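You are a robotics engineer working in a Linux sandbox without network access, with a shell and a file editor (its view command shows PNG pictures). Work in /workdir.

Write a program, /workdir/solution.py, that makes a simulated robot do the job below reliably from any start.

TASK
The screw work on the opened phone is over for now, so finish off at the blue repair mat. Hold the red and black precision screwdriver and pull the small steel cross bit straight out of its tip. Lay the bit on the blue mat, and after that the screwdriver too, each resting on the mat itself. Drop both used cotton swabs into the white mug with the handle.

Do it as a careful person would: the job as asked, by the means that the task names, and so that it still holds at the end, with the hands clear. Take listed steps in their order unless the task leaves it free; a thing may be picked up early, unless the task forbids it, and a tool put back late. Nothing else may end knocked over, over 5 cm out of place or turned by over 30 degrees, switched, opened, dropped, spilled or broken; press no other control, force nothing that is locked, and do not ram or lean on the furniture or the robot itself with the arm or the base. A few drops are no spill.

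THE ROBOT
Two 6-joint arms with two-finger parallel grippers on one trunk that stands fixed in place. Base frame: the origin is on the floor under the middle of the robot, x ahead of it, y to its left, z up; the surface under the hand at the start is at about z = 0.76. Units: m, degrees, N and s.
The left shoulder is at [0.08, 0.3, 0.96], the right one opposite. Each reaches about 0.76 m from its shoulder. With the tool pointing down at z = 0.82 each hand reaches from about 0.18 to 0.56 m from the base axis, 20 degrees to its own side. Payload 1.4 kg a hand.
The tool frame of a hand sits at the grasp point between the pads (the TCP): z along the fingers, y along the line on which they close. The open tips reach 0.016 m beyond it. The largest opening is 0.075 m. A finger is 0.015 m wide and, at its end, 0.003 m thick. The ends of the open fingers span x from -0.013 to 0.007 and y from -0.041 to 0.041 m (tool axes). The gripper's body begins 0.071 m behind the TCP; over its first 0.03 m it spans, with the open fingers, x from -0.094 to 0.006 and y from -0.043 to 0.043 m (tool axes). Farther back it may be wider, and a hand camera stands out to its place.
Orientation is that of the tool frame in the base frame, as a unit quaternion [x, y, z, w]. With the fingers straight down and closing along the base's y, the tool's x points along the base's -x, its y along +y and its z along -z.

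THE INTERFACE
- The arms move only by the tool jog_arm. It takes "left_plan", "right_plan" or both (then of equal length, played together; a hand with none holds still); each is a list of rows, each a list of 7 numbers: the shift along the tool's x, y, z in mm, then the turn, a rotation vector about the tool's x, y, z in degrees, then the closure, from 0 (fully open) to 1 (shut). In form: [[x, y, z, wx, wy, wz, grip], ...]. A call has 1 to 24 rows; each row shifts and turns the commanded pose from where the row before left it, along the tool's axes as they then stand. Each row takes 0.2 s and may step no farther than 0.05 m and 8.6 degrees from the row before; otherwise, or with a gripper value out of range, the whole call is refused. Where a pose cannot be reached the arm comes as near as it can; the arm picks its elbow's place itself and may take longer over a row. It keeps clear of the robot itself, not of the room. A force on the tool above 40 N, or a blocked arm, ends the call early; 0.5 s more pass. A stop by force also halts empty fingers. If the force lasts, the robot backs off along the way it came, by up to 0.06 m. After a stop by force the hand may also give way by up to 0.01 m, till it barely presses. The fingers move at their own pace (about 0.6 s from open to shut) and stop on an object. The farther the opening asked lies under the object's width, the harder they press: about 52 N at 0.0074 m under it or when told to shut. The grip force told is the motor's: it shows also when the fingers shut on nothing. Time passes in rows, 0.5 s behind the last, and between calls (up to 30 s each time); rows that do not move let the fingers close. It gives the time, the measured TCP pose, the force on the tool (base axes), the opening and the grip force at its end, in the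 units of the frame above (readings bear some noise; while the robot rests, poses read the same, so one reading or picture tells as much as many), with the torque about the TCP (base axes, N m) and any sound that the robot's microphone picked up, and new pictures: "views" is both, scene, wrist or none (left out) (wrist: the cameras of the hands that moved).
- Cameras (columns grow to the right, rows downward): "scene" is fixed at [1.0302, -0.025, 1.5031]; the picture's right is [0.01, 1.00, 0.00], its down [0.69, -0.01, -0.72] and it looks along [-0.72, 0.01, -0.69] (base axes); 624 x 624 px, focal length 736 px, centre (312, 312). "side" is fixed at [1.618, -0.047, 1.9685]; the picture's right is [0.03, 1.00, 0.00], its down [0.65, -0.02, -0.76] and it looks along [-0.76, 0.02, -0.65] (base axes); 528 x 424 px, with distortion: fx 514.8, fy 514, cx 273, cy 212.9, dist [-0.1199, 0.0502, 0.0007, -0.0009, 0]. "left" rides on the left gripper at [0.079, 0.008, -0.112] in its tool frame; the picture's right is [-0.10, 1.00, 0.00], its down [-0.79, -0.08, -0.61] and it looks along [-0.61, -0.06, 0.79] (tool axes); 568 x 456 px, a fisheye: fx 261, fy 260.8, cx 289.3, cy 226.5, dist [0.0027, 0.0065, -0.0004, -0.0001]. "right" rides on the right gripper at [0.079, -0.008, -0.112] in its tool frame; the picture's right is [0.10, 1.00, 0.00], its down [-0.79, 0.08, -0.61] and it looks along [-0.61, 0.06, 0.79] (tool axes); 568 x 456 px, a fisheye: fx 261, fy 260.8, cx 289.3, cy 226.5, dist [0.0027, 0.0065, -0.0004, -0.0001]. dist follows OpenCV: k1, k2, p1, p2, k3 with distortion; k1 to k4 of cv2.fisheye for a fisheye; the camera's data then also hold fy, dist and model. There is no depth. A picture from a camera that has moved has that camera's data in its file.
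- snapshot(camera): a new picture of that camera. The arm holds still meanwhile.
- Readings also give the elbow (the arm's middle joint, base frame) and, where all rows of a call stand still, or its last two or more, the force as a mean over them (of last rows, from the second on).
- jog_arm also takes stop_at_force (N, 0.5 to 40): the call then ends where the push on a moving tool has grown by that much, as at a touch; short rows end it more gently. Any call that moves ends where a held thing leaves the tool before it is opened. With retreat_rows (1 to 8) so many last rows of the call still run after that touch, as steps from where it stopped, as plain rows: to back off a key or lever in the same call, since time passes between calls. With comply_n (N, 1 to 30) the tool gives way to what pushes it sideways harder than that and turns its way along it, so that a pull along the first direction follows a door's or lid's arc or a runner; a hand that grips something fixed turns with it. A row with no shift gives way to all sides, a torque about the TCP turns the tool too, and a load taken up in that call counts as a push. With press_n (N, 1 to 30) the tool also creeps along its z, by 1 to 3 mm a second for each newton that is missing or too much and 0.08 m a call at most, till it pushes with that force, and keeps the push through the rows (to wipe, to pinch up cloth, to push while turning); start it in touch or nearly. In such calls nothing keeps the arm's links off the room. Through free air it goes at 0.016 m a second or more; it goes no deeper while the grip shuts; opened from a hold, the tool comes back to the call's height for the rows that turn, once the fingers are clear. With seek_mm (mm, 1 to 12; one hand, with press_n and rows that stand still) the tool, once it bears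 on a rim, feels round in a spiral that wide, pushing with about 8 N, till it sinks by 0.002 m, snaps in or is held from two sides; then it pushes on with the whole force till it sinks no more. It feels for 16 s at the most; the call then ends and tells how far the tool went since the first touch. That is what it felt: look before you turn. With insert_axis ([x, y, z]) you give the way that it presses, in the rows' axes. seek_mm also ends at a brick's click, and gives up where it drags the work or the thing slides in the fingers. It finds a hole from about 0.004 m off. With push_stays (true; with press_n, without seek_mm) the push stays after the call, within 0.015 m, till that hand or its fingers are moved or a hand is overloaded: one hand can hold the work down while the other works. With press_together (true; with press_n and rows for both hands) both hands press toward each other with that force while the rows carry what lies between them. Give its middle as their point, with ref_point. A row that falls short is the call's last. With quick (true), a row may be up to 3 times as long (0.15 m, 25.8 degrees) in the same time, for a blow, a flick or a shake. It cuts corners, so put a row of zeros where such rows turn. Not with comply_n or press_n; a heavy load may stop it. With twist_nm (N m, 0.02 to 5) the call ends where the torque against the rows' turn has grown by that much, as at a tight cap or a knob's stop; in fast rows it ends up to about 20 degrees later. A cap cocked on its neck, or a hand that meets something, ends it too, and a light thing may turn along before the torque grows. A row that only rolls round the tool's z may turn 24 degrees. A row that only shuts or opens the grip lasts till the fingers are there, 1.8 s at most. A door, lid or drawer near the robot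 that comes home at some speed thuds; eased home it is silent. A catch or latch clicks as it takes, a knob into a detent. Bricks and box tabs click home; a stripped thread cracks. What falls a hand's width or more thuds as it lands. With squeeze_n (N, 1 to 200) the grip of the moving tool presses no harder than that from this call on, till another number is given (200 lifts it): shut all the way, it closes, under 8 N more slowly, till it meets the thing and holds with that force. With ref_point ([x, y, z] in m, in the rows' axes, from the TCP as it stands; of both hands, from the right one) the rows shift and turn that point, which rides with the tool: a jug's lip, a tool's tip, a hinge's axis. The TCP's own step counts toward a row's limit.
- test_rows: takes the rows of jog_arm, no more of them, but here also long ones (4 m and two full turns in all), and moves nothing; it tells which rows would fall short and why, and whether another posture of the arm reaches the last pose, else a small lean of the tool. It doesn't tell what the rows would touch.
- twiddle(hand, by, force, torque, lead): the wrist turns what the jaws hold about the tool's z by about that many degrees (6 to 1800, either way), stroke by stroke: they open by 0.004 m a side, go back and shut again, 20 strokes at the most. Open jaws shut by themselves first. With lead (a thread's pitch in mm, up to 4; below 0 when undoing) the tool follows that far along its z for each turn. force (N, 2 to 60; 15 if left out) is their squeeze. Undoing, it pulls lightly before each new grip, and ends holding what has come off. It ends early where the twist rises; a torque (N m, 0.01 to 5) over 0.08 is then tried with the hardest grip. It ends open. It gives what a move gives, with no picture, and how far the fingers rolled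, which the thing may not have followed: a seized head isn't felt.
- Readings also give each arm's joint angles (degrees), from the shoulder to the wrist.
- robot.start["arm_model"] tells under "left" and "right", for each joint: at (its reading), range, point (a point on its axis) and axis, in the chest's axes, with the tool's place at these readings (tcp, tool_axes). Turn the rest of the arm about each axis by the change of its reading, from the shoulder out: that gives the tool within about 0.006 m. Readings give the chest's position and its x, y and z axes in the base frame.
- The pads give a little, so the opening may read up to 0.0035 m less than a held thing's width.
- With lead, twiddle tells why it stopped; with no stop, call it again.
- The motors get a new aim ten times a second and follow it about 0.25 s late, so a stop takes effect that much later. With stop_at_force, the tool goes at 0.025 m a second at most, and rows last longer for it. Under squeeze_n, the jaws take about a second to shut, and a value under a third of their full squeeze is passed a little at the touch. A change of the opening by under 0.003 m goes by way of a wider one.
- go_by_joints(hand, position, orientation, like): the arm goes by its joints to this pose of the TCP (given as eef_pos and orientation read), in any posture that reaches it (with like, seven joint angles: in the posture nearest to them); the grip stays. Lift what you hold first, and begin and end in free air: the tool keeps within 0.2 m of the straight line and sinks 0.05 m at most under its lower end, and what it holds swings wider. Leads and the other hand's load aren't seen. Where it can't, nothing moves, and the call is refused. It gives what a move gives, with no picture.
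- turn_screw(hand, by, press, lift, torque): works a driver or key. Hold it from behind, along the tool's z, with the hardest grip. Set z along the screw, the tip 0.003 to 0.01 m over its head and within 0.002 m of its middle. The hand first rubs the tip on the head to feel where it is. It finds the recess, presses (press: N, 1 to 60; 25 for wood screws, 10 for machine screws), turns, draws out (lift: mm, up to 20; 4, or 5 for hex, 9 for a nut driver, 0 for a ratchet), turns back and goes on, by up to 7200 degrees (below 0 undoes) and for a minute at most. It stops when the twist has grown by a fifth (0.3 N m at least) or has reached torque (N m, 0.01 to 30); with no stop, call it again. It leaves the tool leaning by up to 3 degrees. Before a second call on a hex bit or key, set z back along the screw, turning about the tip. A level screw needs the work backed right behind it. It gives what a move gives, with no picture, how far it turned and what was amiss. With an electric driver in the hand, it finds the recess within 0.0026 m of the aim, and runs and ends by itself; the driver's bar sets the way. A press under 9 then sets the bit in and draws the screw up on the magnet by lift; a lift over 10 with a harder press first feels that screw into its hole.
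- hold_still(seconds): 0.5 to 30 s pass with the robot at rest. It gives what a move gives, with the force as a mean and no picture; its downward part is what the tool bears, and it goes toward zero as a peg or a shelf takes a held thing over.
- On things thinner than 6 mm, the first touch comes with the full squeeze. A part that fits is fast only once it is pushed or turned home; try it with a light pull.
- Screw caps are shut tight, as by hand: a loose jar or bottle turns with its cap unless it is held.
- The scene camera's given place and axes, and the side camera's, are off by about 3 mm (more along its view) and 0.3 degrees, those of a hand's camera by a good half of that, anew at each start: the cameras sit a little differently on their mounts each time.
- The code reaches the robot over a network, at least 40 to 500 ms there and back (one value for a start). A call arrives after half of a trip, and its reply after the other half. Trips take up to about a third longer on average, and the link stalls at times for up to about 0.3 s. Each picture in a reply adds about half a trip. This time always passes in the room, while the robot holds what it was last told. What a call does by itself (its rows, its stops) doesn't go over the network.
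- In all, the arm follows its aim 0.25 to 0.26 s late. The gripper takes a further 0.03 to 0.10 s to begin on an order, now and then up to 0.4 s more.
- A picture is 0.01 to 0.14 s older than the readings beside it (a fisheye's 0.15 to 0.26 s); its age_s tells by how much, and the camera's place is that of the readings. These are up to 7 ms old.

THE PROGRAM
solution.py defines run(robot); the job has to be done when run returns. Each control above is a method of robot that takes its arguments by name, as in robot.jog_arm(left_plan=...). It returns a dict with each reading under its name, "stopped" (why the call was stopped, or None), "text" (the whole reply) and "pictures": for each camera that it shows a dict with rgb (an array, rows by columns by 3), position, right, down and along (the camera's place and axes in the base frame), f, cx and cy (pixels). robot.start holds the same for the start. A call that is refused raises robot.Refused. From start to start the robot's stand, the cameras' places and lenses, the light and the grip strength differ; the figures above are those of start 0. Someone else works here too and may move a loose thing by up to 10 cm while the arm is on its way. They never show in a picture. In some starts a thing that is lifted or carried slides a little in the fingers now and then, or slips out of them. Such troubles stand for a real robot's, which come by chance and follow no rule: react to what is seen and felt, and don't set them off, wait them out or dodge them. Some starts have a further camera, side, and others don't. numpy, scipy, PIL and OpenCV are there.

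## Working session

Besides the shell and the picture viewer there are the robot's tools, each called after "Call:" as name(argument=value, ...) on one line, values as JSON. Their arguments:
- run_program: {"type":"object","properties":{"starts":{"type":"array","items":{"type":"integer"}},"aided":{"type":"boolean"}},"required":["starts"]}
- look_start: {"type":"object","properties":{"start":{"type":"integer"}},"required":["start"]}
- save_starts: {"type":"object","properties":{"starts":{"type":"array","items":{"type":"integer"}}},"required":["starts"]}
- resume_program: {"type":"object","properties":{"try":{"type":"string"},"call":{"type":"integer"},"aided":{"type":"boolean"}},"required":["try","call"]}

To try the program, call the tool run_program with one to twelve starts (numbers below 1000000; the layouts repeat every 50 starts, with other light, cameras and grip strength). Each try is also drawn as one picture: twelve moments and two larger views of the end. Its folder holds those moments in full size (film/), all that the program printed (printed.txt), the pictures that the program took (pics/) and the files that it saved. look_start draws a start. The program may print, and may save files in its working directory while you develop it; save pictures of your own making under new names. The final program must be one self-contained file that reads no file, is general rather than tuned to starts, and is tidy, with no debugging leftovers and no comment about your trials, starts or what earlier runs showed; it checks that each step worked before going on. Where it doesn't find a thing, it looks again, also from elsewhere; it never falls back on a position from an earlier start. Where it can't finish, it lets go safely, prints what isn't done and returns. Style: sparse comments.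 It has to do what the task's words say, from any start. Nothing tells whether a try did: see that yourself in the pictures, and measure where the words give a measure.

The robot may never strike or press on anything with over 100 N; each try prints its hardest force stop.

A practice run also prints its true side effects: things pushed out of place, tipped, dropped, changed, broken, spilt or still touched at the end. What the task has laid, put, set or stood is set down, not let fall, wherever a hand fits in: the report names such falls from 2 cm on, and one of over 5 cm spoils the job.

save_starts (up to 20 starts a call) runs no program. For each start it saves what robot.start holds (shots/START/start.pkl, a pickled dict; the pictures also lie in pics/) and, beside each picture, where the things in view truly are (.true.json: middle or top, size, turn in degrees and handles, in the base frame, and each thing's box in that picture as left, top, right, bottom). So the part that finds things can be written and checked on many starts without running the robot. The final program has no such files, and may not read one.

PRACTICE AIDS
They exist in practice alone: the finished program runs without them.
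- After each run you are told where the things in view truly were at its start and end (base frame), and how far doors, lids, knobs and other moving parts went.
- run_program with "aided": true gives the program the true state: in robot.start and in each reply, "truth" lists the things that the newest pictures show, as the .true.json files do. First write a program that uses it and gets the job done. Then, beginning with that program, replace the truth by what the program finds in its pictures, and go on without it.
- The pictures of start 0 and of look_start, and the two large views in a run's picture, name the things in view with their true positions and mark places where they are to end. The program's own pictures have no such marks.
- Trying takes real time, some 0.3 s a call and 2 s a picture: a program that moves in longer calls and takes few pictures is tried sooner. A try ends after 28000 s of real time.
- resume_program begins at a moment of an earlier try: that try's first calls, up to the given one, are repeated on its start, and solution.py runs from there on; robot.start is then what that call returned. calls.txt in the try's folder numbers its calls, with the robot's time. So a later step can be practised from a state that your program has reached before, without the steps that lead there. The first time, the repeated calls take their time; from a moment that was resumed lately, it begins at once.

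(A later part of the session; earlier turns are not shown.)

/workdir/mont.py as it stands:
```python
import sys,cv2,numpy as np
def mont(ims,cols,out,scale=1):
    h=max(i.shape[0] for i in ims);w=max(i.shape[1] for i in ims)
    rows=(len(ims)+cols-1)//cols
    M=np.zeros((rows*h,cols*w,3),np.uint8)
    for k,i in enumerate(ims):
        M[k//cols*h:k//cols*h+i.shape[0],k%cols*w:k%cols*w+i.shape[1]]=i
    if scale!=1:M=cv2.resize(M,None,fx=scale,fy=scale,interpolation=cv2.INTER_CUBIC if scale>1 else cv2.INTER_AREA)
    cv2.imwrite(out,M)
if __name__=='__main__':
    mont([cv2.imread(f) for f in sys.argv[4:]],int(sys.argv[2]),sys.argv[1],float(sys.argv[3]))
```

```bash
cd /workdir && cat src/c_job.py
```

```text
# ---------------------------------------------------------------- the job

THIN_RADIUS = 2.3 * MM
SWAB_COUNT = 2
SWAB_LENGTH = 72 * MM
BIT_LENGTH = 28 * MM

# Fingers, body, motor, camera and wrist of a hand, as boxes in mm along the tool's axes.
HAND_BOXES = (((-12, 6), (-12, 12), (-20, 16)), ((-50, 6), (-55, 55), (-100, -60)),
              ((-94, -50), (-35, 35), (-100, -70)), ((40, 88), (-16, 16), (-122, -102)),
              ((-40, 40), (-40, 40), (-200, -120)))
HAND_POINTS = np.array([point for box in HAND_BOXES
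                        for point in product(*(np.linspace(*span, 3) for span in box))]) * MM


def levelling_pitch(held):
    """The hand's pitch at which the rod that it holds lies level."""
    return np.arctan(-held.axis[2] / held.axis[0])


class Job:
    def __init__(self, robot):
        self.robot = robot
        readings = dict(robot.start)
        self.arms = self.left, self.right = [Arm(robot, name, readings) for name in ("left", "right")]
        self.fixed = {name: View(picture) for name, picture in robot.start["pictures"].items()
                      if name in ("scene", "side")}
        self.mat = self.room = self.mug = self.bit = None
        self.held = {}
        self.bit_allowance = 0.0
        self.swabs_dropped = 0
        self.swab_places = []

    # Looking

    def picture(self, camera):
        return View(self.robot.snapshot(camera=camera)["pictures"][camera])

    def look(self, arm):
        return arm.locate(self.picture(arm.name), self.mat)

    def look_from_afar(self):
        for name, last in self.fixed.items():
            view = self.fixed[name] = self.picture(name)
            if last.registered:
                view.place, view.axes, view.registered = last.place, last.axes, True
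            elif self.mat:
                self.mat.register(view, self.mat.middle, 0.015, 0.02)
        return list(self.fixed.values())

    def hover(self, arm, ahead, aside, height, pitch=15):
        """Hold a hand over the mat, ahead of its middle and to the arm's own side."""
        tcp = self.mat.middle + [ahead, aside * arm.side, height]
        for lean in range(pitch, 76, 15):
            axes = tool_axes(bearing(tcp - arm.shoulder), lean * DEG)
            if arm.chain.strain(tcp, axes) < 8 and self.gap_to_mug(tcp, axes) > 40 * MM:
                arm.travel(tcp, axes)
                return

    def lookouts(self, arm, places):
        for place in places:
            self.hover(arm, *place)
            yield self.look(arm)

    def stand_aside(self, arm):
        self.hover(arm, -0.05, 0.21, 0.18)

    def survey(self):
        pictures = self.robot.start["pictures"]
        views = list(self.fixed.values()) + [View(pictures[arm.name]) for arm in self.arms]
        self.mat = Mat.find(views[:1])
        if self.mat:
            for arm, view in zip(self.arms, views[-2:]):
                arm.locate(view, self.mat)
        for arm in self.arms:
            arm.move(*arm.rest, roughly=True)
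        views = self.look_from_afar()
        if not self.mat:
            views += [self.picture(arm.name) for arm in self.arms]
            self.mat = next(filter(None, (Mat.find(views[k:] + views[:k]) for k in range(len(views)))), None)
            if not self.mat:
                raise Trouble("the mat is not to be seen")
            views = self.look_from_afar()
        for arm, places in ((self.left, [(0, 0.13, 0.17), (-0.02, 0.135, 0.07)]),
                            (self.right, [(-0.04, 0.13, 0.09)])):
            arm.closure = 0.55
            views += self.lookouts(arm, places)
        self.room = Room(self.mat, [view for view in views if view.registered])
        self.mug = find_mug(views, self.mat.middle + [0.15, 0, 0], 0.35)

    # Choosing poses

    def gap_to_mug(self, tcp, axes):
        if self.mug is None:
            return np.inf
        offsets = tcp + HAND_POINTS @ axes.T - self.mug
        beside = np.hypot(offsets[:, 0], offsets[:, 1]) - MUG_RADIUS
        return beside[offsets[:, 2] < 12 * MM].min(initial=np.inf)

    def lowered(self, point, axes, in_hand, opening, clearance):
        """The TCP that brings a point of the hand to this one, as far as the fingertips allow."""
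        tcp = point - axes @ in_hand
        spread = np.array([-opening / 2 - 3 * MM, -opening / 2, opening / 2, opening / 2 + 3 * MM])
        tips = tcp + np.array(list(product((TIP_BACK, TIP_FRONT), spread, [TIP_Z]))) @ axes.T
        return tcp + UP * max(0, clearance + (self.mat.height(tips) - tips[:, 2]).max())

    def choose(self, arm, options):
        """The cheapest of these (cost, tcp, axes, ...) that is in reach and clear of the mug."""
        gaps = [self.gap_to_mug(*option[1:3]) for option in options]
        costs = [option[0] + 2 * max(0, 45 - gap / MM) for option, gap in zip(options, gaps)]
        best, lowest = None, np.inf
        for k in np.argsort(costs)[:500]:
            if costs[k] < lowest and gaps[k] > 8 * MM:
                cost = costs[k] + 2 * arm.chain.strain(*options[k][1:3])
                if cost < lowest:
                    best, lowest = options[k][1:], cost
        if best is None:
            raise Trouble(f"the {arm.name} hand has no clear way there")
        return best

    # Taking and laying

    def take(self, arm, rod, plan, track, force):
        """Close in on a lying rod, following it in the hand's camera, and grip it."""
        views = []
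        for height in (55 * MM, 22 * MM):
            for _ in range(3):
                tcp, axes, opening = plan(arm, rod)
                arm.closure = 1 - opening / FULL_OPENING
                arm.travel(tcp + height * UP, axes)
                views.append(self.look(arm))
                before, rod = rod, track(views, rod)
                if rod is None:
                    raise Trouble("it is no longer where it was seen")
                if norm(rod.centre - before.centre) < 15 * MM and rod.axis @ before.axis > 0.97:
                    break
                del views[:-1]
        tcp, axes, opening = plan(arm, rod)
        if norm(rotvec(axes @ arm.pose()[1].T)) > 8 * DEG or norm((tcp - arm.pose()[0])[:2]) > 8 * MM:
            arm.travel(tcp + height * UP, axes)
        arm.closure = 1 - opening / FULL_OPENING
        arm.move(tcp + 7 * MM * UP, axes, step=7 * MM)
        arm.settle(tcp + 7 * MM * UP, (3, 1.3, 2.5))
        arm.move(tcp, axes, step=4 * MM, touching=True)
        arm.shut(force)
        if not arm.holding:
            raise Trouble("the fingers shut on nothing")
        held = rod.into(*arm.pose())
        self.held[arm] = Rod(held.centre * [1, 0, 1], unit(held.axis * [1, 0, 1]), rod.length)
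        return rod

    def plan_handle_grip(self, arm, screwdriver):
        options, opening = [], 32 * MM
        for way, pitch, roll, skew in product((1, -1), (-10, 0, 15, 30), (-8, 0, 8), (-12, -6, 0, 6, 12)):
            axes = tool_axes(bearing(-way * screwdriver.axis) + skew * DEG, pitch * DEG, roll * DEG)
            tcp = self.lowered(screwdriver.at(-15 * MM), axes, [0, 0, 8 * MM], opening, 0.5 * MM)
            options.append((40 * (way < 0) + abs(pitch) + 2 * abs(roll) + abs(skew), tcp, axes, opening))
        return self.choose(arm, options)

    def plan_thin_grip(self, arm, rod):
        options = []
        shifts = np.array([0, -9, 9, -17, 17] if rod.length > 60 * MM else [0]) * MM
        for way, pitch, skew, shift in product((1, -1), (0, 10, 20, 30, 40), (-30, -15, 0, 15, 30), shifts):
            axes = tool_axes(bearing(way * rod.axis) + skew * DEG, pitch * DEG)
            opening = (13 + abs(skew) / 4) * MM
            point = at_height(rod.at(shift), DESK_Z - 5 * MM)
            tcp = self.lowered(point, axes, [2 * MM, 0, TIP_Z], opening, -2 * MM)
            too_high = (tcp + axes @ [TIP_FRONT, 0, TIP_Z])[2] + 2 * MM + THIN_RADIUS - rod.at(shift)[2]
            cost = abs(pitch - 12) + 1.5 * abs(skew) + (abs(shift) + 15 * max(0, too_high)) / MM
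            options.append((cost, tcp, axes, opening))
        return self.choose(arm, options)

    def track_screwdriver(self, views, screwdriver):
        found = find_screwdriver(views[-1:], screwdriver.centre, 0.14)
        if found is None or len(views) == 1 or norm(found.centre - screwdriver.centre) > 6 * MM:
            return found
        return fit_screwdriver(views, found, np.eye(3), np.full(3, 4 * MM), np.full(3, 4 * DEG))[0]

    def track_thin(self, views, rod):
        trace = trace_rod(views[-1], rod)
        if trace is None or trace.whiteness < 0.15:
            return None
        shift = (rod.centre - trace.rod.centre) @ trace.rod.axis * (trace.rod.length < rod.length - 6 * MM)
        return self.settled(Rod(trace.rod.at(shift), trace.rod.axis, rod.length), views[-1])

    def settled(self, rod, view):
        """A thin rod moved along the line of sight to the height at which it rests."""
        along = np.linspace(-0.45, 0.45, 30) * rod.length
        ground = self.mat.height(rod.at(along)) + THIN_RADIUS
        slopes = np.linspace(-0.12, 0.12, 25)
        heights = (ground - np.outer(slopes, along)).max(1) + 1e-4 * abs(slopes)
        ends = rod.at(along[[0, -1]]) - view.place
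        levels = heights.min() + slopes[heights.argmin()] * along[[0, -1]]
        ends = view.place + ends * ((levels - view.place[2]) / ends[:, 2])[:, None]
        return Rod(ends.mean(0), unit(ends[1] - ends[0]), rod.length)

    def lay(self, arm, span, radius, least, leans=(0,), avoid=()):
        """Set the held rod down on a free part of the mat; span is its extent from its centre."""
        held = self.held[arm]
        now = held.out_of(*arm.pose())
        spots = self.room.spots(least)
        options = []
        for heading, lean in product(np.arange(-105, 106, 7.5), leans):
            axes = tool_axes(heading * DEG, levelling_pitch(held) + lean * DEG)
            axis = axes @ held.axis
            points = spots[:, None] + np.outer(np.linspace(*span, 27), axis)
            things, ridges = (distance.min(1) for distance in self.room.at(points))
            costs = (0.08 * np.linalg.norm(spots - now.centre, axis=1) - np.minimum(things, least + 12 * MM)
                     - 0.7 * np.minimum(ridges, 12 * MM)) / MM + 4 * (1 - axis @ now.axis)
            for box in avoid:
                costs += 10 * self.mat.inside(points, [box], -4 * MM).any(1)
            for k in sorted(np.flatnonzero(things > least), key=costs.__getitem__)[:12]:
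                centre = at_height(spots[k], self.mat.height(points[k]).max() + radius)
                tcp = self.lowered(centre, axes, held.centre, 2 * radius, 0)
                options.append((costs[k] + lean / 3, tcp, axes))
        tcp, axes = self.choose(arm, options)
        arm.move(tcp + 22 * MM * UP, axes, step=0.02, roughly=True)
        self.look(arm)
        arm.move(tcp + 6 * MM * UP, axes, step=8 * MM)
        arm.settle(tcp + 6 * MM * UP, (4, 3, 2))
        arm.move(tcp - MM * UP, axes, step=3.5 * MM, touching=True)
        laid = held.out_of(*arm.pose())
        arm.open(arm.opening + 4 * MM)
        arm.open(arm.opening + 5 * MM)
        arm.rise(tcp[2] + 15 * MM, step=5 * MM)
        arm.rise(tcp[2] + 55 * MM)
        return laid

    # The steps

    def take_screwdriver(self):
        arm = self.right
        places = [(-0.04, 0.13, 0.09), (-0.04, 0.24, 0.17), (0.06, 0.1, 0.17, 30), (-0.1, 0.05, 0.17)]
        for view in chain([self.look(arm)], self.lookouts(arm, places)):
            screwdriver = find_screwdriver([view, *self.look_from_afar()], self.mat.middle, 0.4)
            if screwdriver:
                break
        else:
            raise Trouble("the screwdriver is not to be seen")
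        self.take(arm, screwdriver, self.plan_handle_grip, self.track_screwdriver, 45)
        if not 10 * MM < arm.opening < 19 * MM:
            arm.open(30 * MM)
            raise Trouble("the fingers did not get the handle alone")
        tcp = arm.pose()[0]
        inward = unit((self.mat.middle - tcp) * [1, 1, 0])
        arm.move(tcp + 9 * MM * UP, step=5 * MM)
        arm.move(tcp + 24 * MM * UP + 40 * MM * inward, step=0.015, roughly=True)

    def pulling_axes(self, axis):
        """The left hand's axes for taking hold of a bit that points this way."""
        outward = -axis * np.sign(self.held[self.right].axis[0])
        tilt = rot(unit(np.cross(outward, UP)) * np.arcsin(outward[2]))
        return tilt @ tool_axes(bearing(outward), 15 * DEG, -45 * DEG)

    def pulling_pose(self, screwdriver):
        axes = self.pulling_axes(screwdriver.axis)
        beyond = (13.3 if screwdriver.axis @ axes[:, 0] > 0 else 10) * MM + self.bit_allowance
        return screwdriver.at(CHUCK_END + beyond) - axes @ [0, 0, 9.5 * MM], axes

    def offer_screwdriver(self):
        """Hold the screwdriver low over a free part of the mat, where the left hand reaches its bit."""
        held, spots, options = self.held[self.right], self.room.spots(15 * MM), []
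        for heading in np.arange(-60, 31, 15):
            axes = tool_axes(heading * DEG, levelling_pitch(held), 40 * DEG)
            axis = axes @ held.axis
            things = self.room.at(spots[:, None] + np.outer([-0.04, -0.02, 0, 0.015, 0.03, 0.045], axis))[0]
            costs = (0.06 * abs(spots[:, 1] + 0.03) + 0.02 * spots[:, 0]
                     - np.minimum(things.min(1), 28 * MM)) / MM + 0.1 * abs(heading + 15)
            options += [(costs[k], at_height(spots[k], FLOOR_Z + 34 * MM), axes) for k in np.argsort(costs)[:40]]
        for _, chuck, axes in sorted(options, key=lambda option: option[0]):
            tcp = chuck - axes @ held.at(CHUCK_END)
            grip = self.pulling_pose(held.out_of(tcp, axes))
            if all(arm.chain.strain(point, frame) < 7 and self.gap_to_mug(point, frame) > 40 * MM
                   for arm, (point, frame) in ((self.right, (tcp, axes)), (self.left, grip))):
                self.right.move(tcp, axes, step=0.02)
                return
        raise Trouble("there is no free place where both hands can meet")

    def see_held_screwdriver(self):
        views = [self.look(arm) for arm in self.arms]
        pose = self.right.pose()
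        screwdriver = find_held_screwdriver(views, self.held[self.right], *pose)
        if not self.right.holding or screwdriver is None:
            raise Trouble("the screwdriver is not in the hand as it should be")
        self.held[self.right] = screwdriver.into(*pose)
        return screwdriver, chuck_is_empty(views, screwdriver)

    def pull_bit(self):
        left = self.left
        if not self.right.holding:
            self.take_screwdriver()
        self.offer_screwdriver()
        self.look(self.right)
        tcp, axes = self.pulling_pose(self.held[self.right].out_of(*self.right.pose()))
        left.closure = 1 - 22 * MM / FULL_OPENING
        left.travel(tcp - 55 * MM * axes[:, 2], axes)
        for back in (18 * MM, 0):
            tcp, axes = self.pulling_pose(self.see_held_screwdriver()[0])
            left.move(tcp - back * axes[:, 2], axes, step=8 * MM)
            left.settle(tcp - back * axes[:, 2], (1, 1, 2))
        screwdriver, empty = self.see_held_screwdriver()
        bit = Rod(screwdriver.at(BIT_END - BIT_LENGTH / 2), screwdriver.axis, BIT_LENGTH)
        if not empty:
            left.settle(self.pulling_pose(screwdriver)[0], (0.8, 0.7, 1.5))
            left.shut(35)
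            if not left.holding or left.opening > 5 * MM:
                self.bit_allowance += 2 * MM if left.holding else -1.5 * MM
                left.open(22 * MM)
                raise Trouble("the fingers missed the bit")
            self.held[left] = bit.into(*left.pose())
            with suppress(Trouble):
                left.move(left.pose()[0] + 28 * MM * bit.axis, step=4 * MM, touching=True)
            if not left.holding and not self.see_held_screwdriver()[1]:
                raise Trouble("the bit stayed in the screwdriver")
        self.bit = bit._replace(centre=bit.at(28 * MM))

    def find_bit(self):
        """The bit, as the nearest small thing that lies where the mat was bare."""
        offset = self.bit.centre - self.mat.middle
        places = [(offset[0] + 0.02, offset[1] + 0.03, 0.09), (offset[0] + 0.07, offset[1], 0.15, 30)]
        for view in chain([self.look(self.left)], self.lookouts(self.left, places)):
            traces = [trace for trace in find_rods(view, at_height(self.bit.centre, FLOOR_Z + THIN_RADIUS), 0.15)
                      if 16 * MM < trace.rod.length < 40 * MM and trace.whiteness > 0.12
                      and trace.share_on_mat > 0.8 and self.room.at(trace.rod.centre)[0] > 3 * MM]
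            if traces:
                return min((trace.rod for trace in traces), key=lambda rod: norm(rod.centre - self.bit.centre))
        raise Trouble("the bit is not to be seen on the mat")

    def lay_bit(self):
        left, right = self.left, self.right
        tcp = right.pose()[0]
        short = 0.1 - (self.bit.centre[1] - tcp[1])
        if short > 10 * MM:
            right.move(tcp - [0, short, 0], step=0.015)
        if left.holding:
            self.bit = self.lay(left, (-BIT_LENGTH / 2, BIT_LENGTH / 2), THIN_RADIUS, 10 * MM,
                                leans=(0, 10), avoid=[MAT_SCREW_GRID])
        self.bit = self.find_bit()
        self.room.occupy(self.bit)

    def lay_screwdriver(self):
        self.hover(self.left, -0.02, 0.135, 0.09)
        if not self.right.holding:
            self.take_screwdriver()
        self.see_held_screwdriver()
        for swab in self.swabs_in(self.look_from_afar()[0]):
            self.room.occupy(swab)
        laid = self.lay(self.right, (CAP_END + 4 * MM, CHUCK_END - 4 * MM), HANDLE_RADIUS, 12 * MM)
        found = find_screwdriver([self.look(self.right)], laid.centre, 0.12)
        if found is None:
            raise Trouble("the screwdriver is not where it was laid")
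        if self.room.at(found.at(np.linspace(CAP_END, CHUCK_END, 40)))[0].min() < 5 * MM:
            raise Trouble("the screwdriver does not lie on the mat alone")

    def swabs_in(self, view):
        swabs = []
        for rod, width, whiteness, share_on_mat in find_rods(
                view, at_height(self.mat.middle + [0.07, 0, 0], FLOOR_Z + THIN_RADIUS), 0.3):
            strayed = rod.length > 55 * MM and any(norm(rod.centre - place) < 0.15 for place in self.swab_places)
            if 43 * MM < rod.length < 88 * MM and width < 7 * MM and whiteness > 0.35 and (
                    share_on_mat > 0.7 or strayed):
                swabs.append(self.settled(rod, view))
        return swabs

    def find_swab(self):
        """The swab that lies most in the open, if any is left."""
        self.stand_aside(self.right)
        self.hover(self.left, 0.02, 0.11, 0.13)
        swabs = self.swabs_in(self.look(self.left)) or self.swabs_in(self.look_from_afar()[0])
        if not swabs and self.swabs_dropped < SWAB_COUNT:
            places = [(0.03, 0, 0.1), (0.12, 0.06, 0.17, 30), (0.2, 0.15, 0.17, 45), (0.1, -0.06, 0.17, 30)]
            swabs = next(filter(None, map(self.swabs_in, self.lookouts(self.left, places))), [])
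        self.swab_places += [swab.centre for swab in swabs]
        return max(swabs, key=lambda swab: swab.length, default=None)

    def take_swab(self, swab):
        try:
            arm = self.left
            self.plan_thin_grip(arm, swab)
        except Trouble:
            arm = self.right
            self.stand_aside(self.left)
        swab = self.take(arm, swab, self.plan_thin_grip, self.track_thin, 20)
        tcp, hidden = arm.pose()[0], SWAB_LENGTH - swab.length
        arm.move(tcp + 4 * MM * UP, step=4 * MM, touching=True)
        if hidden > 3 * MM:
            # Draw a covered end out lengthwise, toward the side with more room.
            ends = swab.at(np.array([-0.5, 0.5]) * swab.length)
            room = self.room.at(ends[:, None] + np.outer([-0.012, 0.012], np.cross(UP, swab.axis)))[0].sum(1)
            tcp = tcp + np.sign(room[1] - room[0]) * (hidden + 14 * MM) * swab.axis
            arm.move(tcp + 7 * MM * UP, step=8 * MM, touching=True)
        arm.move(tcp + 30 * MM * UP, step=0.012)
        return arm

    def see_mug(self, arm):
        """Look for the mug anew, and tell how far it is from where it was last seen."""
        views, last = [self.look(arm), *self.look_from_afar()], self.mug
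        found = None if last is None else find_mug(views, last, 0.13)
        if found is None:
            found = find_mug(views, self.mat.middle + [0.15, 0, 0], 0.35)
        if found is None:
            raise Trouble("the mug is not to be seen")
        self.mug = found
        return np.inf if last is None else norm(found - last)

    def over_mug(self, arm, beyond, height, pitches):
        """A pose with the fingertips this far beyond and above the middle of the mug's rim."""
        heading = bearing(self.mug - arm.shoulder)
        frames = [tool_axes(heading, pitch) for pitch in pitches]
        point = self.mug + beyond * level(heading) + height * UP
        return self.choose(arm, [(100 * rank, point - axes @ [3 * MM, 0, 14 * MM], axes)
                                 for rank, axes in enumerate(frames)])

    def drop_swab(self, arm):
        if self.mug is None:
            self.hover(arm, 0.08, 0.05, 0.19, 45)
            self.see_mug(arm)
        steep = np.minimum(levelling_pitch(self.held[arm]) + np.array([70, 80, 60, 50]) * DEG, 90 * DEG)
        lookout = self.over_mug(arm, -0.12, 0.075, np.array([45, 60, 30]) * DEG)
        self.swab_places.append(at_height(self.mug, DESK_Z))
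        arm.move(*lookout)
        self.see_mug(arm)
        for _ in range(4):
            arm.move(*self.over_mug(arm, 7 * MM, 0.08, steep), step=0.02)
            if self.see_mug(arm) > 10 * MM:
                continue
            tcp, axes = self.over_mug(arm, 7 * MM, 26 * MM, steep)
            arm.move(tcp, axes, step=0.012)
            arrived = self.see_mug(arm) < 10 * MM and arm.holding
            if arrived:
                arm.open(16 * MM)
                self.swabs_dropped += 1
            arm.rise(tcp[2] + 50 * MM)
            if not arm.holding:
                break
        arm.move(*self.over_mug(arm, -0.12, 0.075, np.array([45, 60, 30]) * DEG))

    def drop_swabs(self):
        for _ in range(SWAB_COUNT + 2):
            arm = next((arm for arm in self.arms if arm.holding), None)
            if arm is None:
                swab = self.find_swab()
                if swab is None and self.swabs_dropped >= SWAB_COUNT:
                    return
                if swab is None:
                    raise Trouble("a swab is not to be seen")
                arm = self.take_swab(swab)
            self.drop_swab(arm)
        raise Trouble("a swab is still outside the mug")

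    # Running the steps

    def back_off(self):
        """Take empty hands up and out of each other's way."""
        for arm in self.arms:
            if not arm.holding:
                with suppress(Trouble, self.robot.Refused):
                    arm.open(max(arm.opening, 20 * MM))
                    tcp, axes = arm.pose()
                    if tcp[2] < CRUISE_Z - 10 * MM:
                        arm.move(tcp + 20 * MM * (UP - axes[:, 2]), step=0.01, roughly=True)
                    if arm is self.left and self.bit is None:
                        self.hover(arm, -0.02, 0.135, 0.09)

    def let_go(self):
        """Set down whatever a hand still holds."""
        for arm in self.arms:
            if arm.holding:
                with suppress(Trouble, self.robot.Refused):
                    half = max(self.held[arm].length / 2, -CAP_END * (arm.opening > 8 * MM))
                    self.lay(arm, (-half, half), max(arm.opening / 2, THIN_RADIUS), 5 * MM)

    def attempt(self, step, tries):
        for _ in range(tries):
            try:
                step()
                return True
            except (Trouble, self.robot.Refused) as trouble:
                print(f"{step.__name__}: {trouble}")
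                if self.mat:
                    self.back_off()
        return False

    def withdraw(self):
        for arm in self.arms:
            with suppress(Trouble, self.robot.Refused):
                arm.travel(*arm.rest)


def run(robot):
    job = Job(robot)
    done = dict.fromkeys(["pull the bit", "lay the bit", "lay the screwdriver", "drop both swabs"], False)
    if job.attempt(job.survey, 1):
        done["pull the bit"] = job.attempt(job.pull_bit, 8)
        if done["pull the bit"]:
            done["lay the bit"] = job.attempt(job.lay_bit, 4)
        done["lay the screwdriver"] = job.attempt(job.lay_screwdriver, 6)
        job.let_go()
        if not any(arm.holding for arm in job.arms):
            done["drop both swabs"] = job.attempt(job.drop_swabs, 10)
            job.let_go()
    job.withdraw()
    undone = [step for step, worked in done.items() if not worked]
    print("Not done: " + ", ".join(undone) if undone else "The job is done.")
```

```bash
cd /workdir && cat dev/logwrap.py show.py trace.py lib.py ed.py build.sh; ls runs/009_start4 runs/009_start1
```

```text
import pickle as _pk, time as _tm, traceback as _tb
np.set_printoptions(precision=1, suppress=True, linewidth=200)
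class _Log:
    def __init__(s, robot):
        s._r = robot; s.start = robot.start; s.Refused = robot.Refused; s.log = [('start', {}, dict(robot.start))]
    def __getattr__(s, n):
        def f(**k):
            r = getattr(s._r, n)(**k); s.log.append((n, k, r))
            for line in r['text'].split('\n'):
                if any(w in line for w in ('heard','short','stopped')): dbg('NOTE', line[:160])
            return r
        return f
_L = _J = None
_out = []
def _f(x):
    if isinstance(x, Rod): return 'Rod(%s h%.0f s%.0f L%.0f)' % (_f(x.centre), bearing(x.axis)/DEG, np.arcsin(x.axis[2])/DEG, x.length/MM)
    if isinstance(x, np.ndarray) and x.shape == (3,):
        if x[2] > .5 and _J.mat: x = x - at_height(_J.mat.middle, DESK_Z)
        return '(%.1f %.1f %.1f)' % tuple(x/MM)
    if isinstance(x, tuple): return ' '.join(map(_f, x))
    if isinstance(x, float): return '%.4g' % x
    if isinstance(x, Arm): return x.name
    return str(x)
def dbg(*a):
    _out.append(f'[{len(_L.log)-1}] ' + ' '.join(_f(x) for x in a))
def keep(name, obj):
    _kept.append((len(_L.log)-1, name, obj))
_kept = []
def _wrap(cls, name, after, before=lambda *a, **k: None):
    old = getattr(cls, name)
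    def new(*a, **k):
        b = before(*a, **k)
        try: r = old(*a, **k)
        except Exception as e:
            if not getattr(e, 'told', 0): dbg('FAIL', name, str(e)[:90]); e.told = 1
            raise
        after(r, b, *a, **k); return r
    new.__name__ = name; setattr(cls, name, new)
def _lk(v, before, self, *a):
    after = self.pose(); keep('view', (self.name, v.place, v.axes, after, self.opening, v.registered))
    dbg('look', self, 'ok' if v.registered else 'UNREG', 'jump', after[0]-before[0], round(norm(rotvec(after[1]@before[1].T))/DEG, 1), 'mount', self.mount-self.given_mount, len(self.fingertips))
_wrap(Arm, 'locate', _lk, lambda s, *a: s.pose())
_wrap(Arm, 'settle', lambda r, b, s, tcp, *a: dbg('settle', s, b[1], '->', (tcp-s.pose()[0])@s.pose()[1], len(_L.log)-b[0]), lambda s, tcp, *a: (len(_L.log), (tcp-s.pose()[0])@s.pose()[1]))
_wrap(Arm, 'move', lambda r, b, s, tcp, *a, **k: dbg('move', s, tcp, 'err', s.pose()[0]-tcp, 'F%.0f' % norm(s.readings[s.name+'_contact_force']), 'q', (s.joints()/DEG).round().astype(int), 't', s.readings['clock']))
_wrap(Arm, 'shut', lambda r, b, s, *a: dbg('SHUT', s, s.opening, s.readings[s.name+'_grip_force']))
for _n in 'track_screwdriver track_thin see_held_screwdriver find_bit find_swab lay take_screwdriver offer_screwdriver pull_bit lay_bit lay_screwdriver take_swab drop_swab drop_swabs'.split():
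    _wrap(Job, _n, lambda r, b, *a, n=_n, **k: dbg(n.upper(), r))
_wrap(Job, 'take', lambda r, b, s, arm, *a: dbg('TAKE', r, 'held', s.held[arm]))
_wrap(Job, 'see_mug', lambda r, b, s, *a: dbg('MUG', s.mug, r))
_wrap(Job, 'survey', lambda r, b, s, *a: dbg('SURVEY', s.mat.middle.round(4).tolist(), s.mat.yaw/DEG, 'mug', s.mug))
_wrap(Job, '__init__', lambda r, b, s, *a: globals().update(_J=s))
_run = run
def run(robot):
    global _L
    _L = _Log(robot); t = _tm.process_time()
    try:
        _run(_L)
    except Exception:
        print(_tb.format_exc()[-1200:])
    finally:
        dbg('CPU', _tm.process_time()-t)
        open('dbg.txt', 'w').write('\n'.join(_out)+'\n')
        _pk.dump((_L.log, _kept), open('log.pkl', 'wb'))
import sys,pickle,glob;sys.path[:0]=['src','.']
from a_core import *
from mont import mont
def load(run):
    a,_,b=str(run).partition(':');f=glob.glob(f'runs/{int(a):03d}_start'+(b or '*'))[0];return pickle.load(open(f+'/log.pkl','rb'))
if __name__=='__main__':
    log,kept=load(sys.argv[1]);ims=[]
    crop=[int(x) for x in sys.argv[5].split(',')] if len(sys.argv)>5 else None
    for i in sys.argv[2].split(','):
        for k,p in log[int(i)][2]['pictures'].items():
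            im=p['rgb'][...,::-1].copy()
            if crop:im=im[crop[1]:crop[3],crop[0]:crop[2]].copy()
            cv2.putText(im,i+k[0],(2,12),0,.4,(0,255,0));ims.append(im)
    mont(ims,int(sys.argv[3]),'tmp/a.png',float(sys.argv[4]))
def views(run):
    """registered hand views and fixed views of a run with the truth known at that call"""
    log,kept=load(run);K={c:o for c,n,o in kept if n=='view'}
    v0=View(log[0][2]['pictures']['scene']);mat=Mat.find([v0]);truth={};out=[]
    for i,(n,k,r) in enumerate(log):
        seen={}
        for t in r.get('truth',[]): seen.setdefault(t['name'],[]).append(t)
        truth={**truth,**seen}
        for cam,p in r.get('pictures',{}).items():
            v=View(p)
            if cam in('scene','side'): mat.register(v,mat.middle,0.015,0.02)
            elif i in K: v.place,v.axes,v.registered=K[i][1],K[i][2],K[i][5];v.pose=K[i][3];v.opening=K[i][4]
            else: continue
            out.append((i,cam,v,truth))
    off=at_height(mat.middle-truth['silicone repair mat'][0]['centre'],0) if truth else None
    return mat,off,out
from show import *
log,kept=load(sys.argv[1]);last={}
names=sys.argv[2].split(',') if len(sys.argv)>2 else ['mug','silicone','precision','cross','swab']
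for i,(n,k,r) in enumerate(log):
    for t in r.get('truth',[]):
        if not any(w in t['name'] for w in names):continue
        c=np.array(t['centre']);l=last.setdefault(t['name'],[])
        if not any(norm(c-p)<0.0019 for p in (l if 'swab' in t['name'] else l[-1:])):
            l.append(c);print(i,t['name'][-6:],(c*1000).astype(int),t.get('yaw'),t.get('tilt'),end=' | ')
import sys;sys.path[:0]=['.']
from show import *
exec(open('src/b_see.py').read())
import json,time
np.set_printoptions(precision=1,suppress=True,linewidth=200)
def shot(k):
    st=pickle.load(open(f'shots/{k}/start.pkl','rb'));V={c:View(p) for c,p in st['pictures'].items()}
    mat=Mat.find([V['scene']])
    for c in ('scene','side'): mat.register(V[c],mat.middle,0.015,0.02)
    return st,V,mat
def shots():
    S=pickle.load(open('tmp/shots.pkl','rb'))
    for k in list(S):
        V,mat=S.pop(k)
        for v in V.values(): v.rgb=v.rgb.astype(np.float32)
        yield k,V,mat
def edit(path,*pairs):
    s=open(path).read()
    for p in pairs:
        if len(p)==2:
            assert s.count(p[0])==1,(s.count(p[0]),p[0]);s=s.replace(*p)
        else:
            a=s.index(p[0]);b=s.index(p[1],a) if p[1] else len(s);s=s[:a]+p[2]+s[b:]
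    open(path,'w').write(s)
A,B,C='src/a_core.py','src/b_see.py','src/c_job.py'
cat src/a_core.py src/b_see.py src/c_job.py "$@" > solution.py; python3 -c "import solution" && wc -l solution.py; date
runs/009_start1:
calls.txt
dbg.txt
film
film.png
log.pkl
pics
printed.txt
solution.py

runs/009_start4:
calls.txt
dbg.txt
film
film.png
log.pkl
pics
printed.txt
solution.py
```

```bash
cd /workdir && grep -v -E "^\s*[0-9]+ (move|settle)" runs/009_start4/dbg.txt | cut -c1-190 | head -120
```

```text
[0] look left ok jump (-2.9 3.8 -0.2) 3.7 mount (0.3 -0.6 -0.0) 1
[0] look right ok jump (-3.9 2.0 1.3) 5.2 mount (0.0 0.0 0.0) 0
[1] move left (-111.0 219.9 185.7) err (-0.8 -0.5 -0.4) F3 q [ -1   8 104  71  88   0] t 2.6
[2] move right (-18.1 -383.2 183.8) err (1.1 -0.8 -0.5) F2 q [ 0 20 88 66 91 -1] t 4.8
[5] move left (0.0 130.0 176.0) err (0.4 -0.2 -1.1) F2 q [13 21 90 57 87 -1] t 9.7
[6] look left ok jump (0.2 0.3 -1.4) 0.6 mount (0.3 -0.6 -0.0) 1
[7] move left (-20.0 135.0 76.0) err (-0.8 -0.3 -1.1) F3 q [ 13  23 111  34  88   0] t 13.3
[8] look left ok jump (-0.9 0.4 0.8) 0.2 mount (0.4 -0.5 -0.2) 2
[9] move right (-40.0 -130.0 183.3) err (2.0 0.6 -1.1) F4 q [40 22 85 53 91  1] t 17.7
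[10] move right (-40.0 -130.0 96.0) err (-1.0 0.1 0.1) F3 q [40 26 99 34 92  0] t 20.5
[11] look right ok jump (2.2 -7.0 -2.3) 1 mount (-0.0 -0.6 -0.1) 1
[11] SURVEY [0.416, 0.08, 0.766] 360 mug None
[12] look right ok jump (0.1 0.1 0.1) 0 mount (0.0 -0.6 -0.0) 2
[16] move right (-141.1 -260.5 93.9) err (0.9 0.1 0.3) F1 q [ 21  -5 138  41  91 104] t 32.2
[17] move right (-141.1 -260.5 75.2) err (-0.5 -0.3 -0.7) F2 q [ 21  -2 141  35  91 104] t 34.2
[18] look right ok jump (3.4 -0.5 -2.1) 0.2 mount (0.0 -0.6 -0.0) 2
[18] TRACK_SCREWDRIVER Rod((-141.5 -244.2 12.1) h92 s3 L0)
[19] move right (-140.8 -259.2 41.3) err (0.0 -0.3 0.5) F2 q [ 22   3 145  26  91 108] t 37.6
[20] look right ok jump (-0.4 -0.6 -1.3) 0.5 mount (0.0 -0.6 -0.0) 2
[20] TRACK_SCREWDRIVER Rod((-141.5 -243.3 12.4) h92 s2 L0)
[21] move right (-140.9 -258.3 26.9) err (-2.4 -2.1 -1.4) F1 q [ 22   6 147  22  91 109] t 41.1
[23] settle right (2.0 2.5 -1.4) -> (-0.1 0.5 1.4) 2
[24] move right (-140.9 -258.3 19.9) err (-0.0 -0.2 0.2) F0 q [ 22   8 147  19  90 109] t 46.7
[25] SHUT right 0.015 37.7
[25] TAKE Rod((-141.5 -243.3 12.4) h92 s2 L0) held Rod((15.4 -0.0 7.8) h-0 s-2 L0)
[26] move right (-140.8 -258.7 29.1) err (-1.7 0.2 -0.2) F4 q [ 22   5 147  22  90 109] t 50.8
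[27] move right (-121.7 -223.6 44.1) err (-2.6 -0.7 -0.4) F1 q [ 28   9 138  28  90 114] t 53.1
[27] TAKE_SCREWDRIVER None
[28] move right (103.4 -135.0 43.0) err (1.5 -0.6 -0.4) F2 q [17 50 85 14 59 39] t 57.9
[28] OFFER_SCREWDRIVER None
[29] look right ok jump (-0.7 0.5 0.3) 0.2 mount (0.0 -0.6 -0.0) 2
[30] move left (21.1 -61.5 79.9) err (0.0 0.5 0.1) F2 q [21 43 91 22 47 22] t 62.6
[31] look left ok jump (-1.5 0.5 -1.3) 0.9 mount (0.4 -0.5 -0.2) 2
[32] look right ok jump (0.1 -0.0 0.1) 0.2 mount (0.0 -0.6 -0.0) 2
[32] SEE_HELD_SCREWDRIVER Rod((91.6 -126.3 35.8) h164 s-0 L0) False
[33] move left (25.0 -88.1 54.2) err (1.0 -2.2 2.8) F6 q [24 48 87 18 48 25] t 67.1
[35] settle left (1.7 3.2 0.2) -> (-0.0 0.5 -0.2) 2
[36] look left ok jump (-0.3 -0.3 -0.1) 0.2 mount (0.5 -0.5 -0.2) 3
[37] look right ok jump (0.1 -0.2 -0.0) 0.2 mount (0.0 -0.6 -0.0) 2
[37] SEE_HELD_SCREWDRIVER Rod((91.4 -126.5 35.6) h164 s0 L0) False
[38] move left (26.0 -101.6 42.3) err (-0.8 1.0 0.9) F1 q [25 51 86 16 48 27] t 74.5
[38] settle left (-0.7 0.1 1.4) -> (-0.7 0.1 1.4) 0
[39] look left ok jump (0.8 1.1 -0.3) 0.2 mount (0.5 -0.5 -0.2) 3
[40] look right ok jump (-0.1 -0.2 0.1) 0 mount (0.0 -0.6 -0.0) 2
[40] SEE_HELD_SCREWDRIVER Rod((91.4 -126.6 35.5) h165 s0 L0) False
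[42] settle left (-0.0 -1.3 2.1) -> (0.1 -0.2 -0.7) 2
[43] SHUT left 0.0032 34.6
[44] NOTE heard: pop
[44] move left (-1.8 -95.1 41.3) err (-2.9 1.7 -2.1) F3 q [26 46 97  9 48 28] t 85.5
[44] PULL_BIT None
[45] move right (97.5 -203.8 42.7) err (-2.0 0.3 -7.2) F2 q [ 8 49 88 20 55 28] t 88.3
[46] move left (-4.1 -98.3 41.6) err (0.2 -0.0 -0.1) F5 q [41 51 71 47 96 33] t 92.3
[47] look left ok jump (0.1 1.4 -0.4) 0.3 mount (0.5 -0.5 -0.2) 3
[48] move left (-4.1 -98.3 25.6) err (-1.2 1.0 0.4) F2 q [41 53 72 45 96 33] t 95.2
[48] settle left (-1.1 -0.9 0.8) -> (-1.1 -0.9 0.8) 0
[49] move left (-4.1 -98.3 18.6) err (-2.1 1.1 1.9) F3 q [41 53 72 44 96 33] t 97.6
[52] move left (-3.8 -99.0 34.6) err (-0.5 1.4 0.3) F3 q [41 52 71 46 96 33] t 102.8
[53] move left (-4.3 -97.6 74.6) err (0.6 0.5 0.5) F8 q [41 49 67 53 96 33] t 105
[53] LAY Rod((5.9 -98.8 12.8) h173 s0 L28)
[54] look left ok jump (-0.8 -1.2 -0.1) 0.1 mount (0.6 -0.4 -0.3) 5
[54] FIND_BIT Rod((7.4 -99.2 5.0) h-7 s0 L32)
[54] LAY_BIT None
[55] move left (-4.5 -98.3 96.0) err (0.2 0.2 -1.9) F6 q [41 48 64 57 96 33] t 108.1
[56] move left (-20.0 135.0 96.0) err (-0.6 -0.3 -0.7) F2 q [ 13  21 109  38  87   0] t 112.3
[57] look left ok jump (0.4 -0.6 1.0) 0.2 mount (0.6 -0.4 -0.3) 5
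[58] look right ok jump (-0.3 0.5 -0.3) 0.3 mount (0.0 -0.6 -0.0) 2
[58] SEE_HELD_SCREWDRIVER Rod((83.8 -193.7 27.8) h164 s-1 L0) True
[61] move right (-13.7 -153.3 43.5) err (0.2 0.3 -1.3) F1 q [32 45 82 48 90 31] t 120.4
[62] look right ok jump (-0.6 -0.9 -0.8) 0.3 mount (0.0 -0.6 -0.0) 2
[63] move right (-13.7 -153.3 27.5) err (-1.7 -1.1 -0.1) F7 q [32 46 84 46 90 31] t 123.3
[63] settle right (-1.7 1.1 -0.2) -> (-1.7 1.1 -0.2) 0
[64] move right (-13.7 -153.3 20.5) err (2.2 1.5 1.5) F2 q [32 47 84 44 90 31] t 125.7
[67] move right (-12.4 -152.2 36.5) err (0.2 -0.5 -1.3) F3 q [32 46 83 47 90 31] t 130.8
[68] move right (-12.2 -152.7 76.5) err (0.0 -0.3 -2.0) F2 q [32 43 79 54 90 31] t 133
[68] LAY Rod((-25.7 -152.4 11.6) h-179 s-0 L0)
[69] look right ok jump (-0.7 1.0 0.0) 0.2 mount (0.0 -0.6 -0.0) 2
[69] FAIL lay_screwdriver the screwdriver is not where it was laid
[72] move left (-20.0 135.0 96.0) err (-0.3 1.8 0.3) F6 q [ 13  20 109  38  88  -1] t 138.9
[73] look right ok jump (0.4 -0.3 0.0) 0.1 mount (0.0 -0.6 -0.0) 2
[76] move right (-12.8 -152.0 96.0) err (-0.5 -0.9 -1.4) F5 q [32 41 76 58 90 31] t 143.6
[77] move right (-40.0 -130.0 96.0) err (0.7 -0.1 1.4) F3 q [41 26 99 34 91  1] t 146.8
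[78] look right ok jump (-0.3 0.9 0.5) 0.3 mount (0.0 -0.6 -0.0) 2
[81] move right (-11.0 -152.3 97.9) err (0.8 -0.6 1.7) F7 q [32 40 77 57 90 30] t 153.1
[82] move right (-11.0 -152.3 75.2) err (-0.8 -0.2 0.9) F2 q [32 41 81 52 90 30] t 155.2
[83] look right ok jump (-0.4 -0.0 -0.3) 0.3 mount (0.2 -0.5 -0.3) 3
[83] TRACK_SCREWDRIVER None
[83] FAIL take it is no longer where it was seen
[86] move left (-20.0 135.0 96.0) err (-0.0 0.4 -0.6) F2 q [ 13  21 109  38  87  -1] t 161.1
[87] look right ok jump (0.2 -0.2 -0.4) 0.1 mount (0.4 -0.5 -0.7) 4
[90] move right (-11.8 -152.6 96.0) err (-1.3 -1.2 -1.4) F3 q [32 40 79 56 90 30] t 165.8
[91] move right (-40.0 -130.0 96.0) err (1.2 0.9 0.9) F2 q [41 26 99 34 91  1] t 169
[92] look right ok jump (0.1 0.4 -0.1) 0.2 mount (0.4 -0.5 -0.7) 4
[95] move right (-11.2 -152.5 96.8) err (0.4 1.1 0.6) F2 q [32 40 77 57 90 30] t 174.9
[96] move right (-11.2 -152.5 77.5) err (0.3 -0.2 0.2) F7 q [32 41 80 53 91 31] t 176.9
[97] look right ok jump (-1.2 -0.0 -0.6) 0.2 mount (0.4 -0.5 -0.7) 4
[97] TRACK_SCREWDRIVER None
[97] FAIL take it is no longer where it was seen
[100] move left (-20.0 135.0 96.0) err (-0.5 0.4 1.7) F1 q [ 13  20 109  38  88  -1] t 182.6
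[101] look right ok jump (0.4 -0.1 0.2) 0.1 mount (0.4 -0.5 -0.7) 4
[104] move right (-12.1 -152.9 96.0) err (1.2 0.4 0.2) F3 q [32 40 78 57 91 31] t 187.2
[105] move right (-40.0 -130.0 96.0) err (0.7 0.7 1.2) F2 q [41 26 99 34 91  1] t 190.4
[106] look right ok jump (0.1 0.5 0.0) 0.2 mount (0.4 -0.5 -0.7) 4
[109] move right (-11.0 -152.4 97.2) err (0.3 0.4 -0.3) F3 q [32 40 77 57 90 30] t 196.4
[110] move right (-11.0 -152.4 75.2) err (-0.6 -0.8 -2.2) F3 q [32 42 80 52 90 30] t 198.6
[111] look right ok jump (-0.9 0.4 -0.2) 0.2 mount (0.4 -0.5 -0.7) 4
[111] TRACK_SCREWDRIVER None
[111] FAIL take it is no longer where it was seen
[114] move left (-20.0 135.0 96.0) err (0.1 0.2 1.0) F1 q [ 13  20 109  38  87  -1] t 204.4
[115] look right ok jump (0.3 -0.1 -0.4) 0 mount (0.7 -0.4 -1.1) 5
[118] move right (-12.1 -153.2 96.0) err (-0.4 -0.5 -2.8) F3 q [32 40 78 57 90 30] t 209.1
[119] move right (-40.0 -130.0 96.0) err (0.7 0.2 3.0) F2 q [41 26 99 35 91  1] t 212.3
[120] look right ok jump (1.4 -1.1 0.1) 0.2 mount (0.7 -0.4 -1.1) 5
[123] move right (-11.2 -152.3 99.1) err (-1.2 -0.6 0.3) F2 q [32 40 77 58 90 30] t 218.4
[124] move right (-11.2 -152.3 75.5) err (-0.2 0.1 -1.5) F4 q [32 42 80 53 90 30] t 220.6
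[125] look right ok jump (-1.2 -0.5 0.2) 0.2 mount (0.6 0.7 -0.7) 6
[125] TRACK_SCREWDRIVER None
[125] FAIL take it is no longer where it was seen
[128] move left (-20.0 135.0 96.0) err (-1.8 -0.2 0.5) F2 q [ 13  20 110  38  87  -1] t 226.4
[129] look right ok jump (0.1 -0.1 0.1) 0 mount (0.6 0.7 -0.7) 6
[132] move right (-12.5 -152.8 96.0) err (-1.1 -1.5 -2.0) F4 q [32 40 78 57 90 30] t 231.1
```

```bash
cd /workdir && python3 show.py 9:4 69,78,83,79,80,6 3 1
```

```text
(no output)
```

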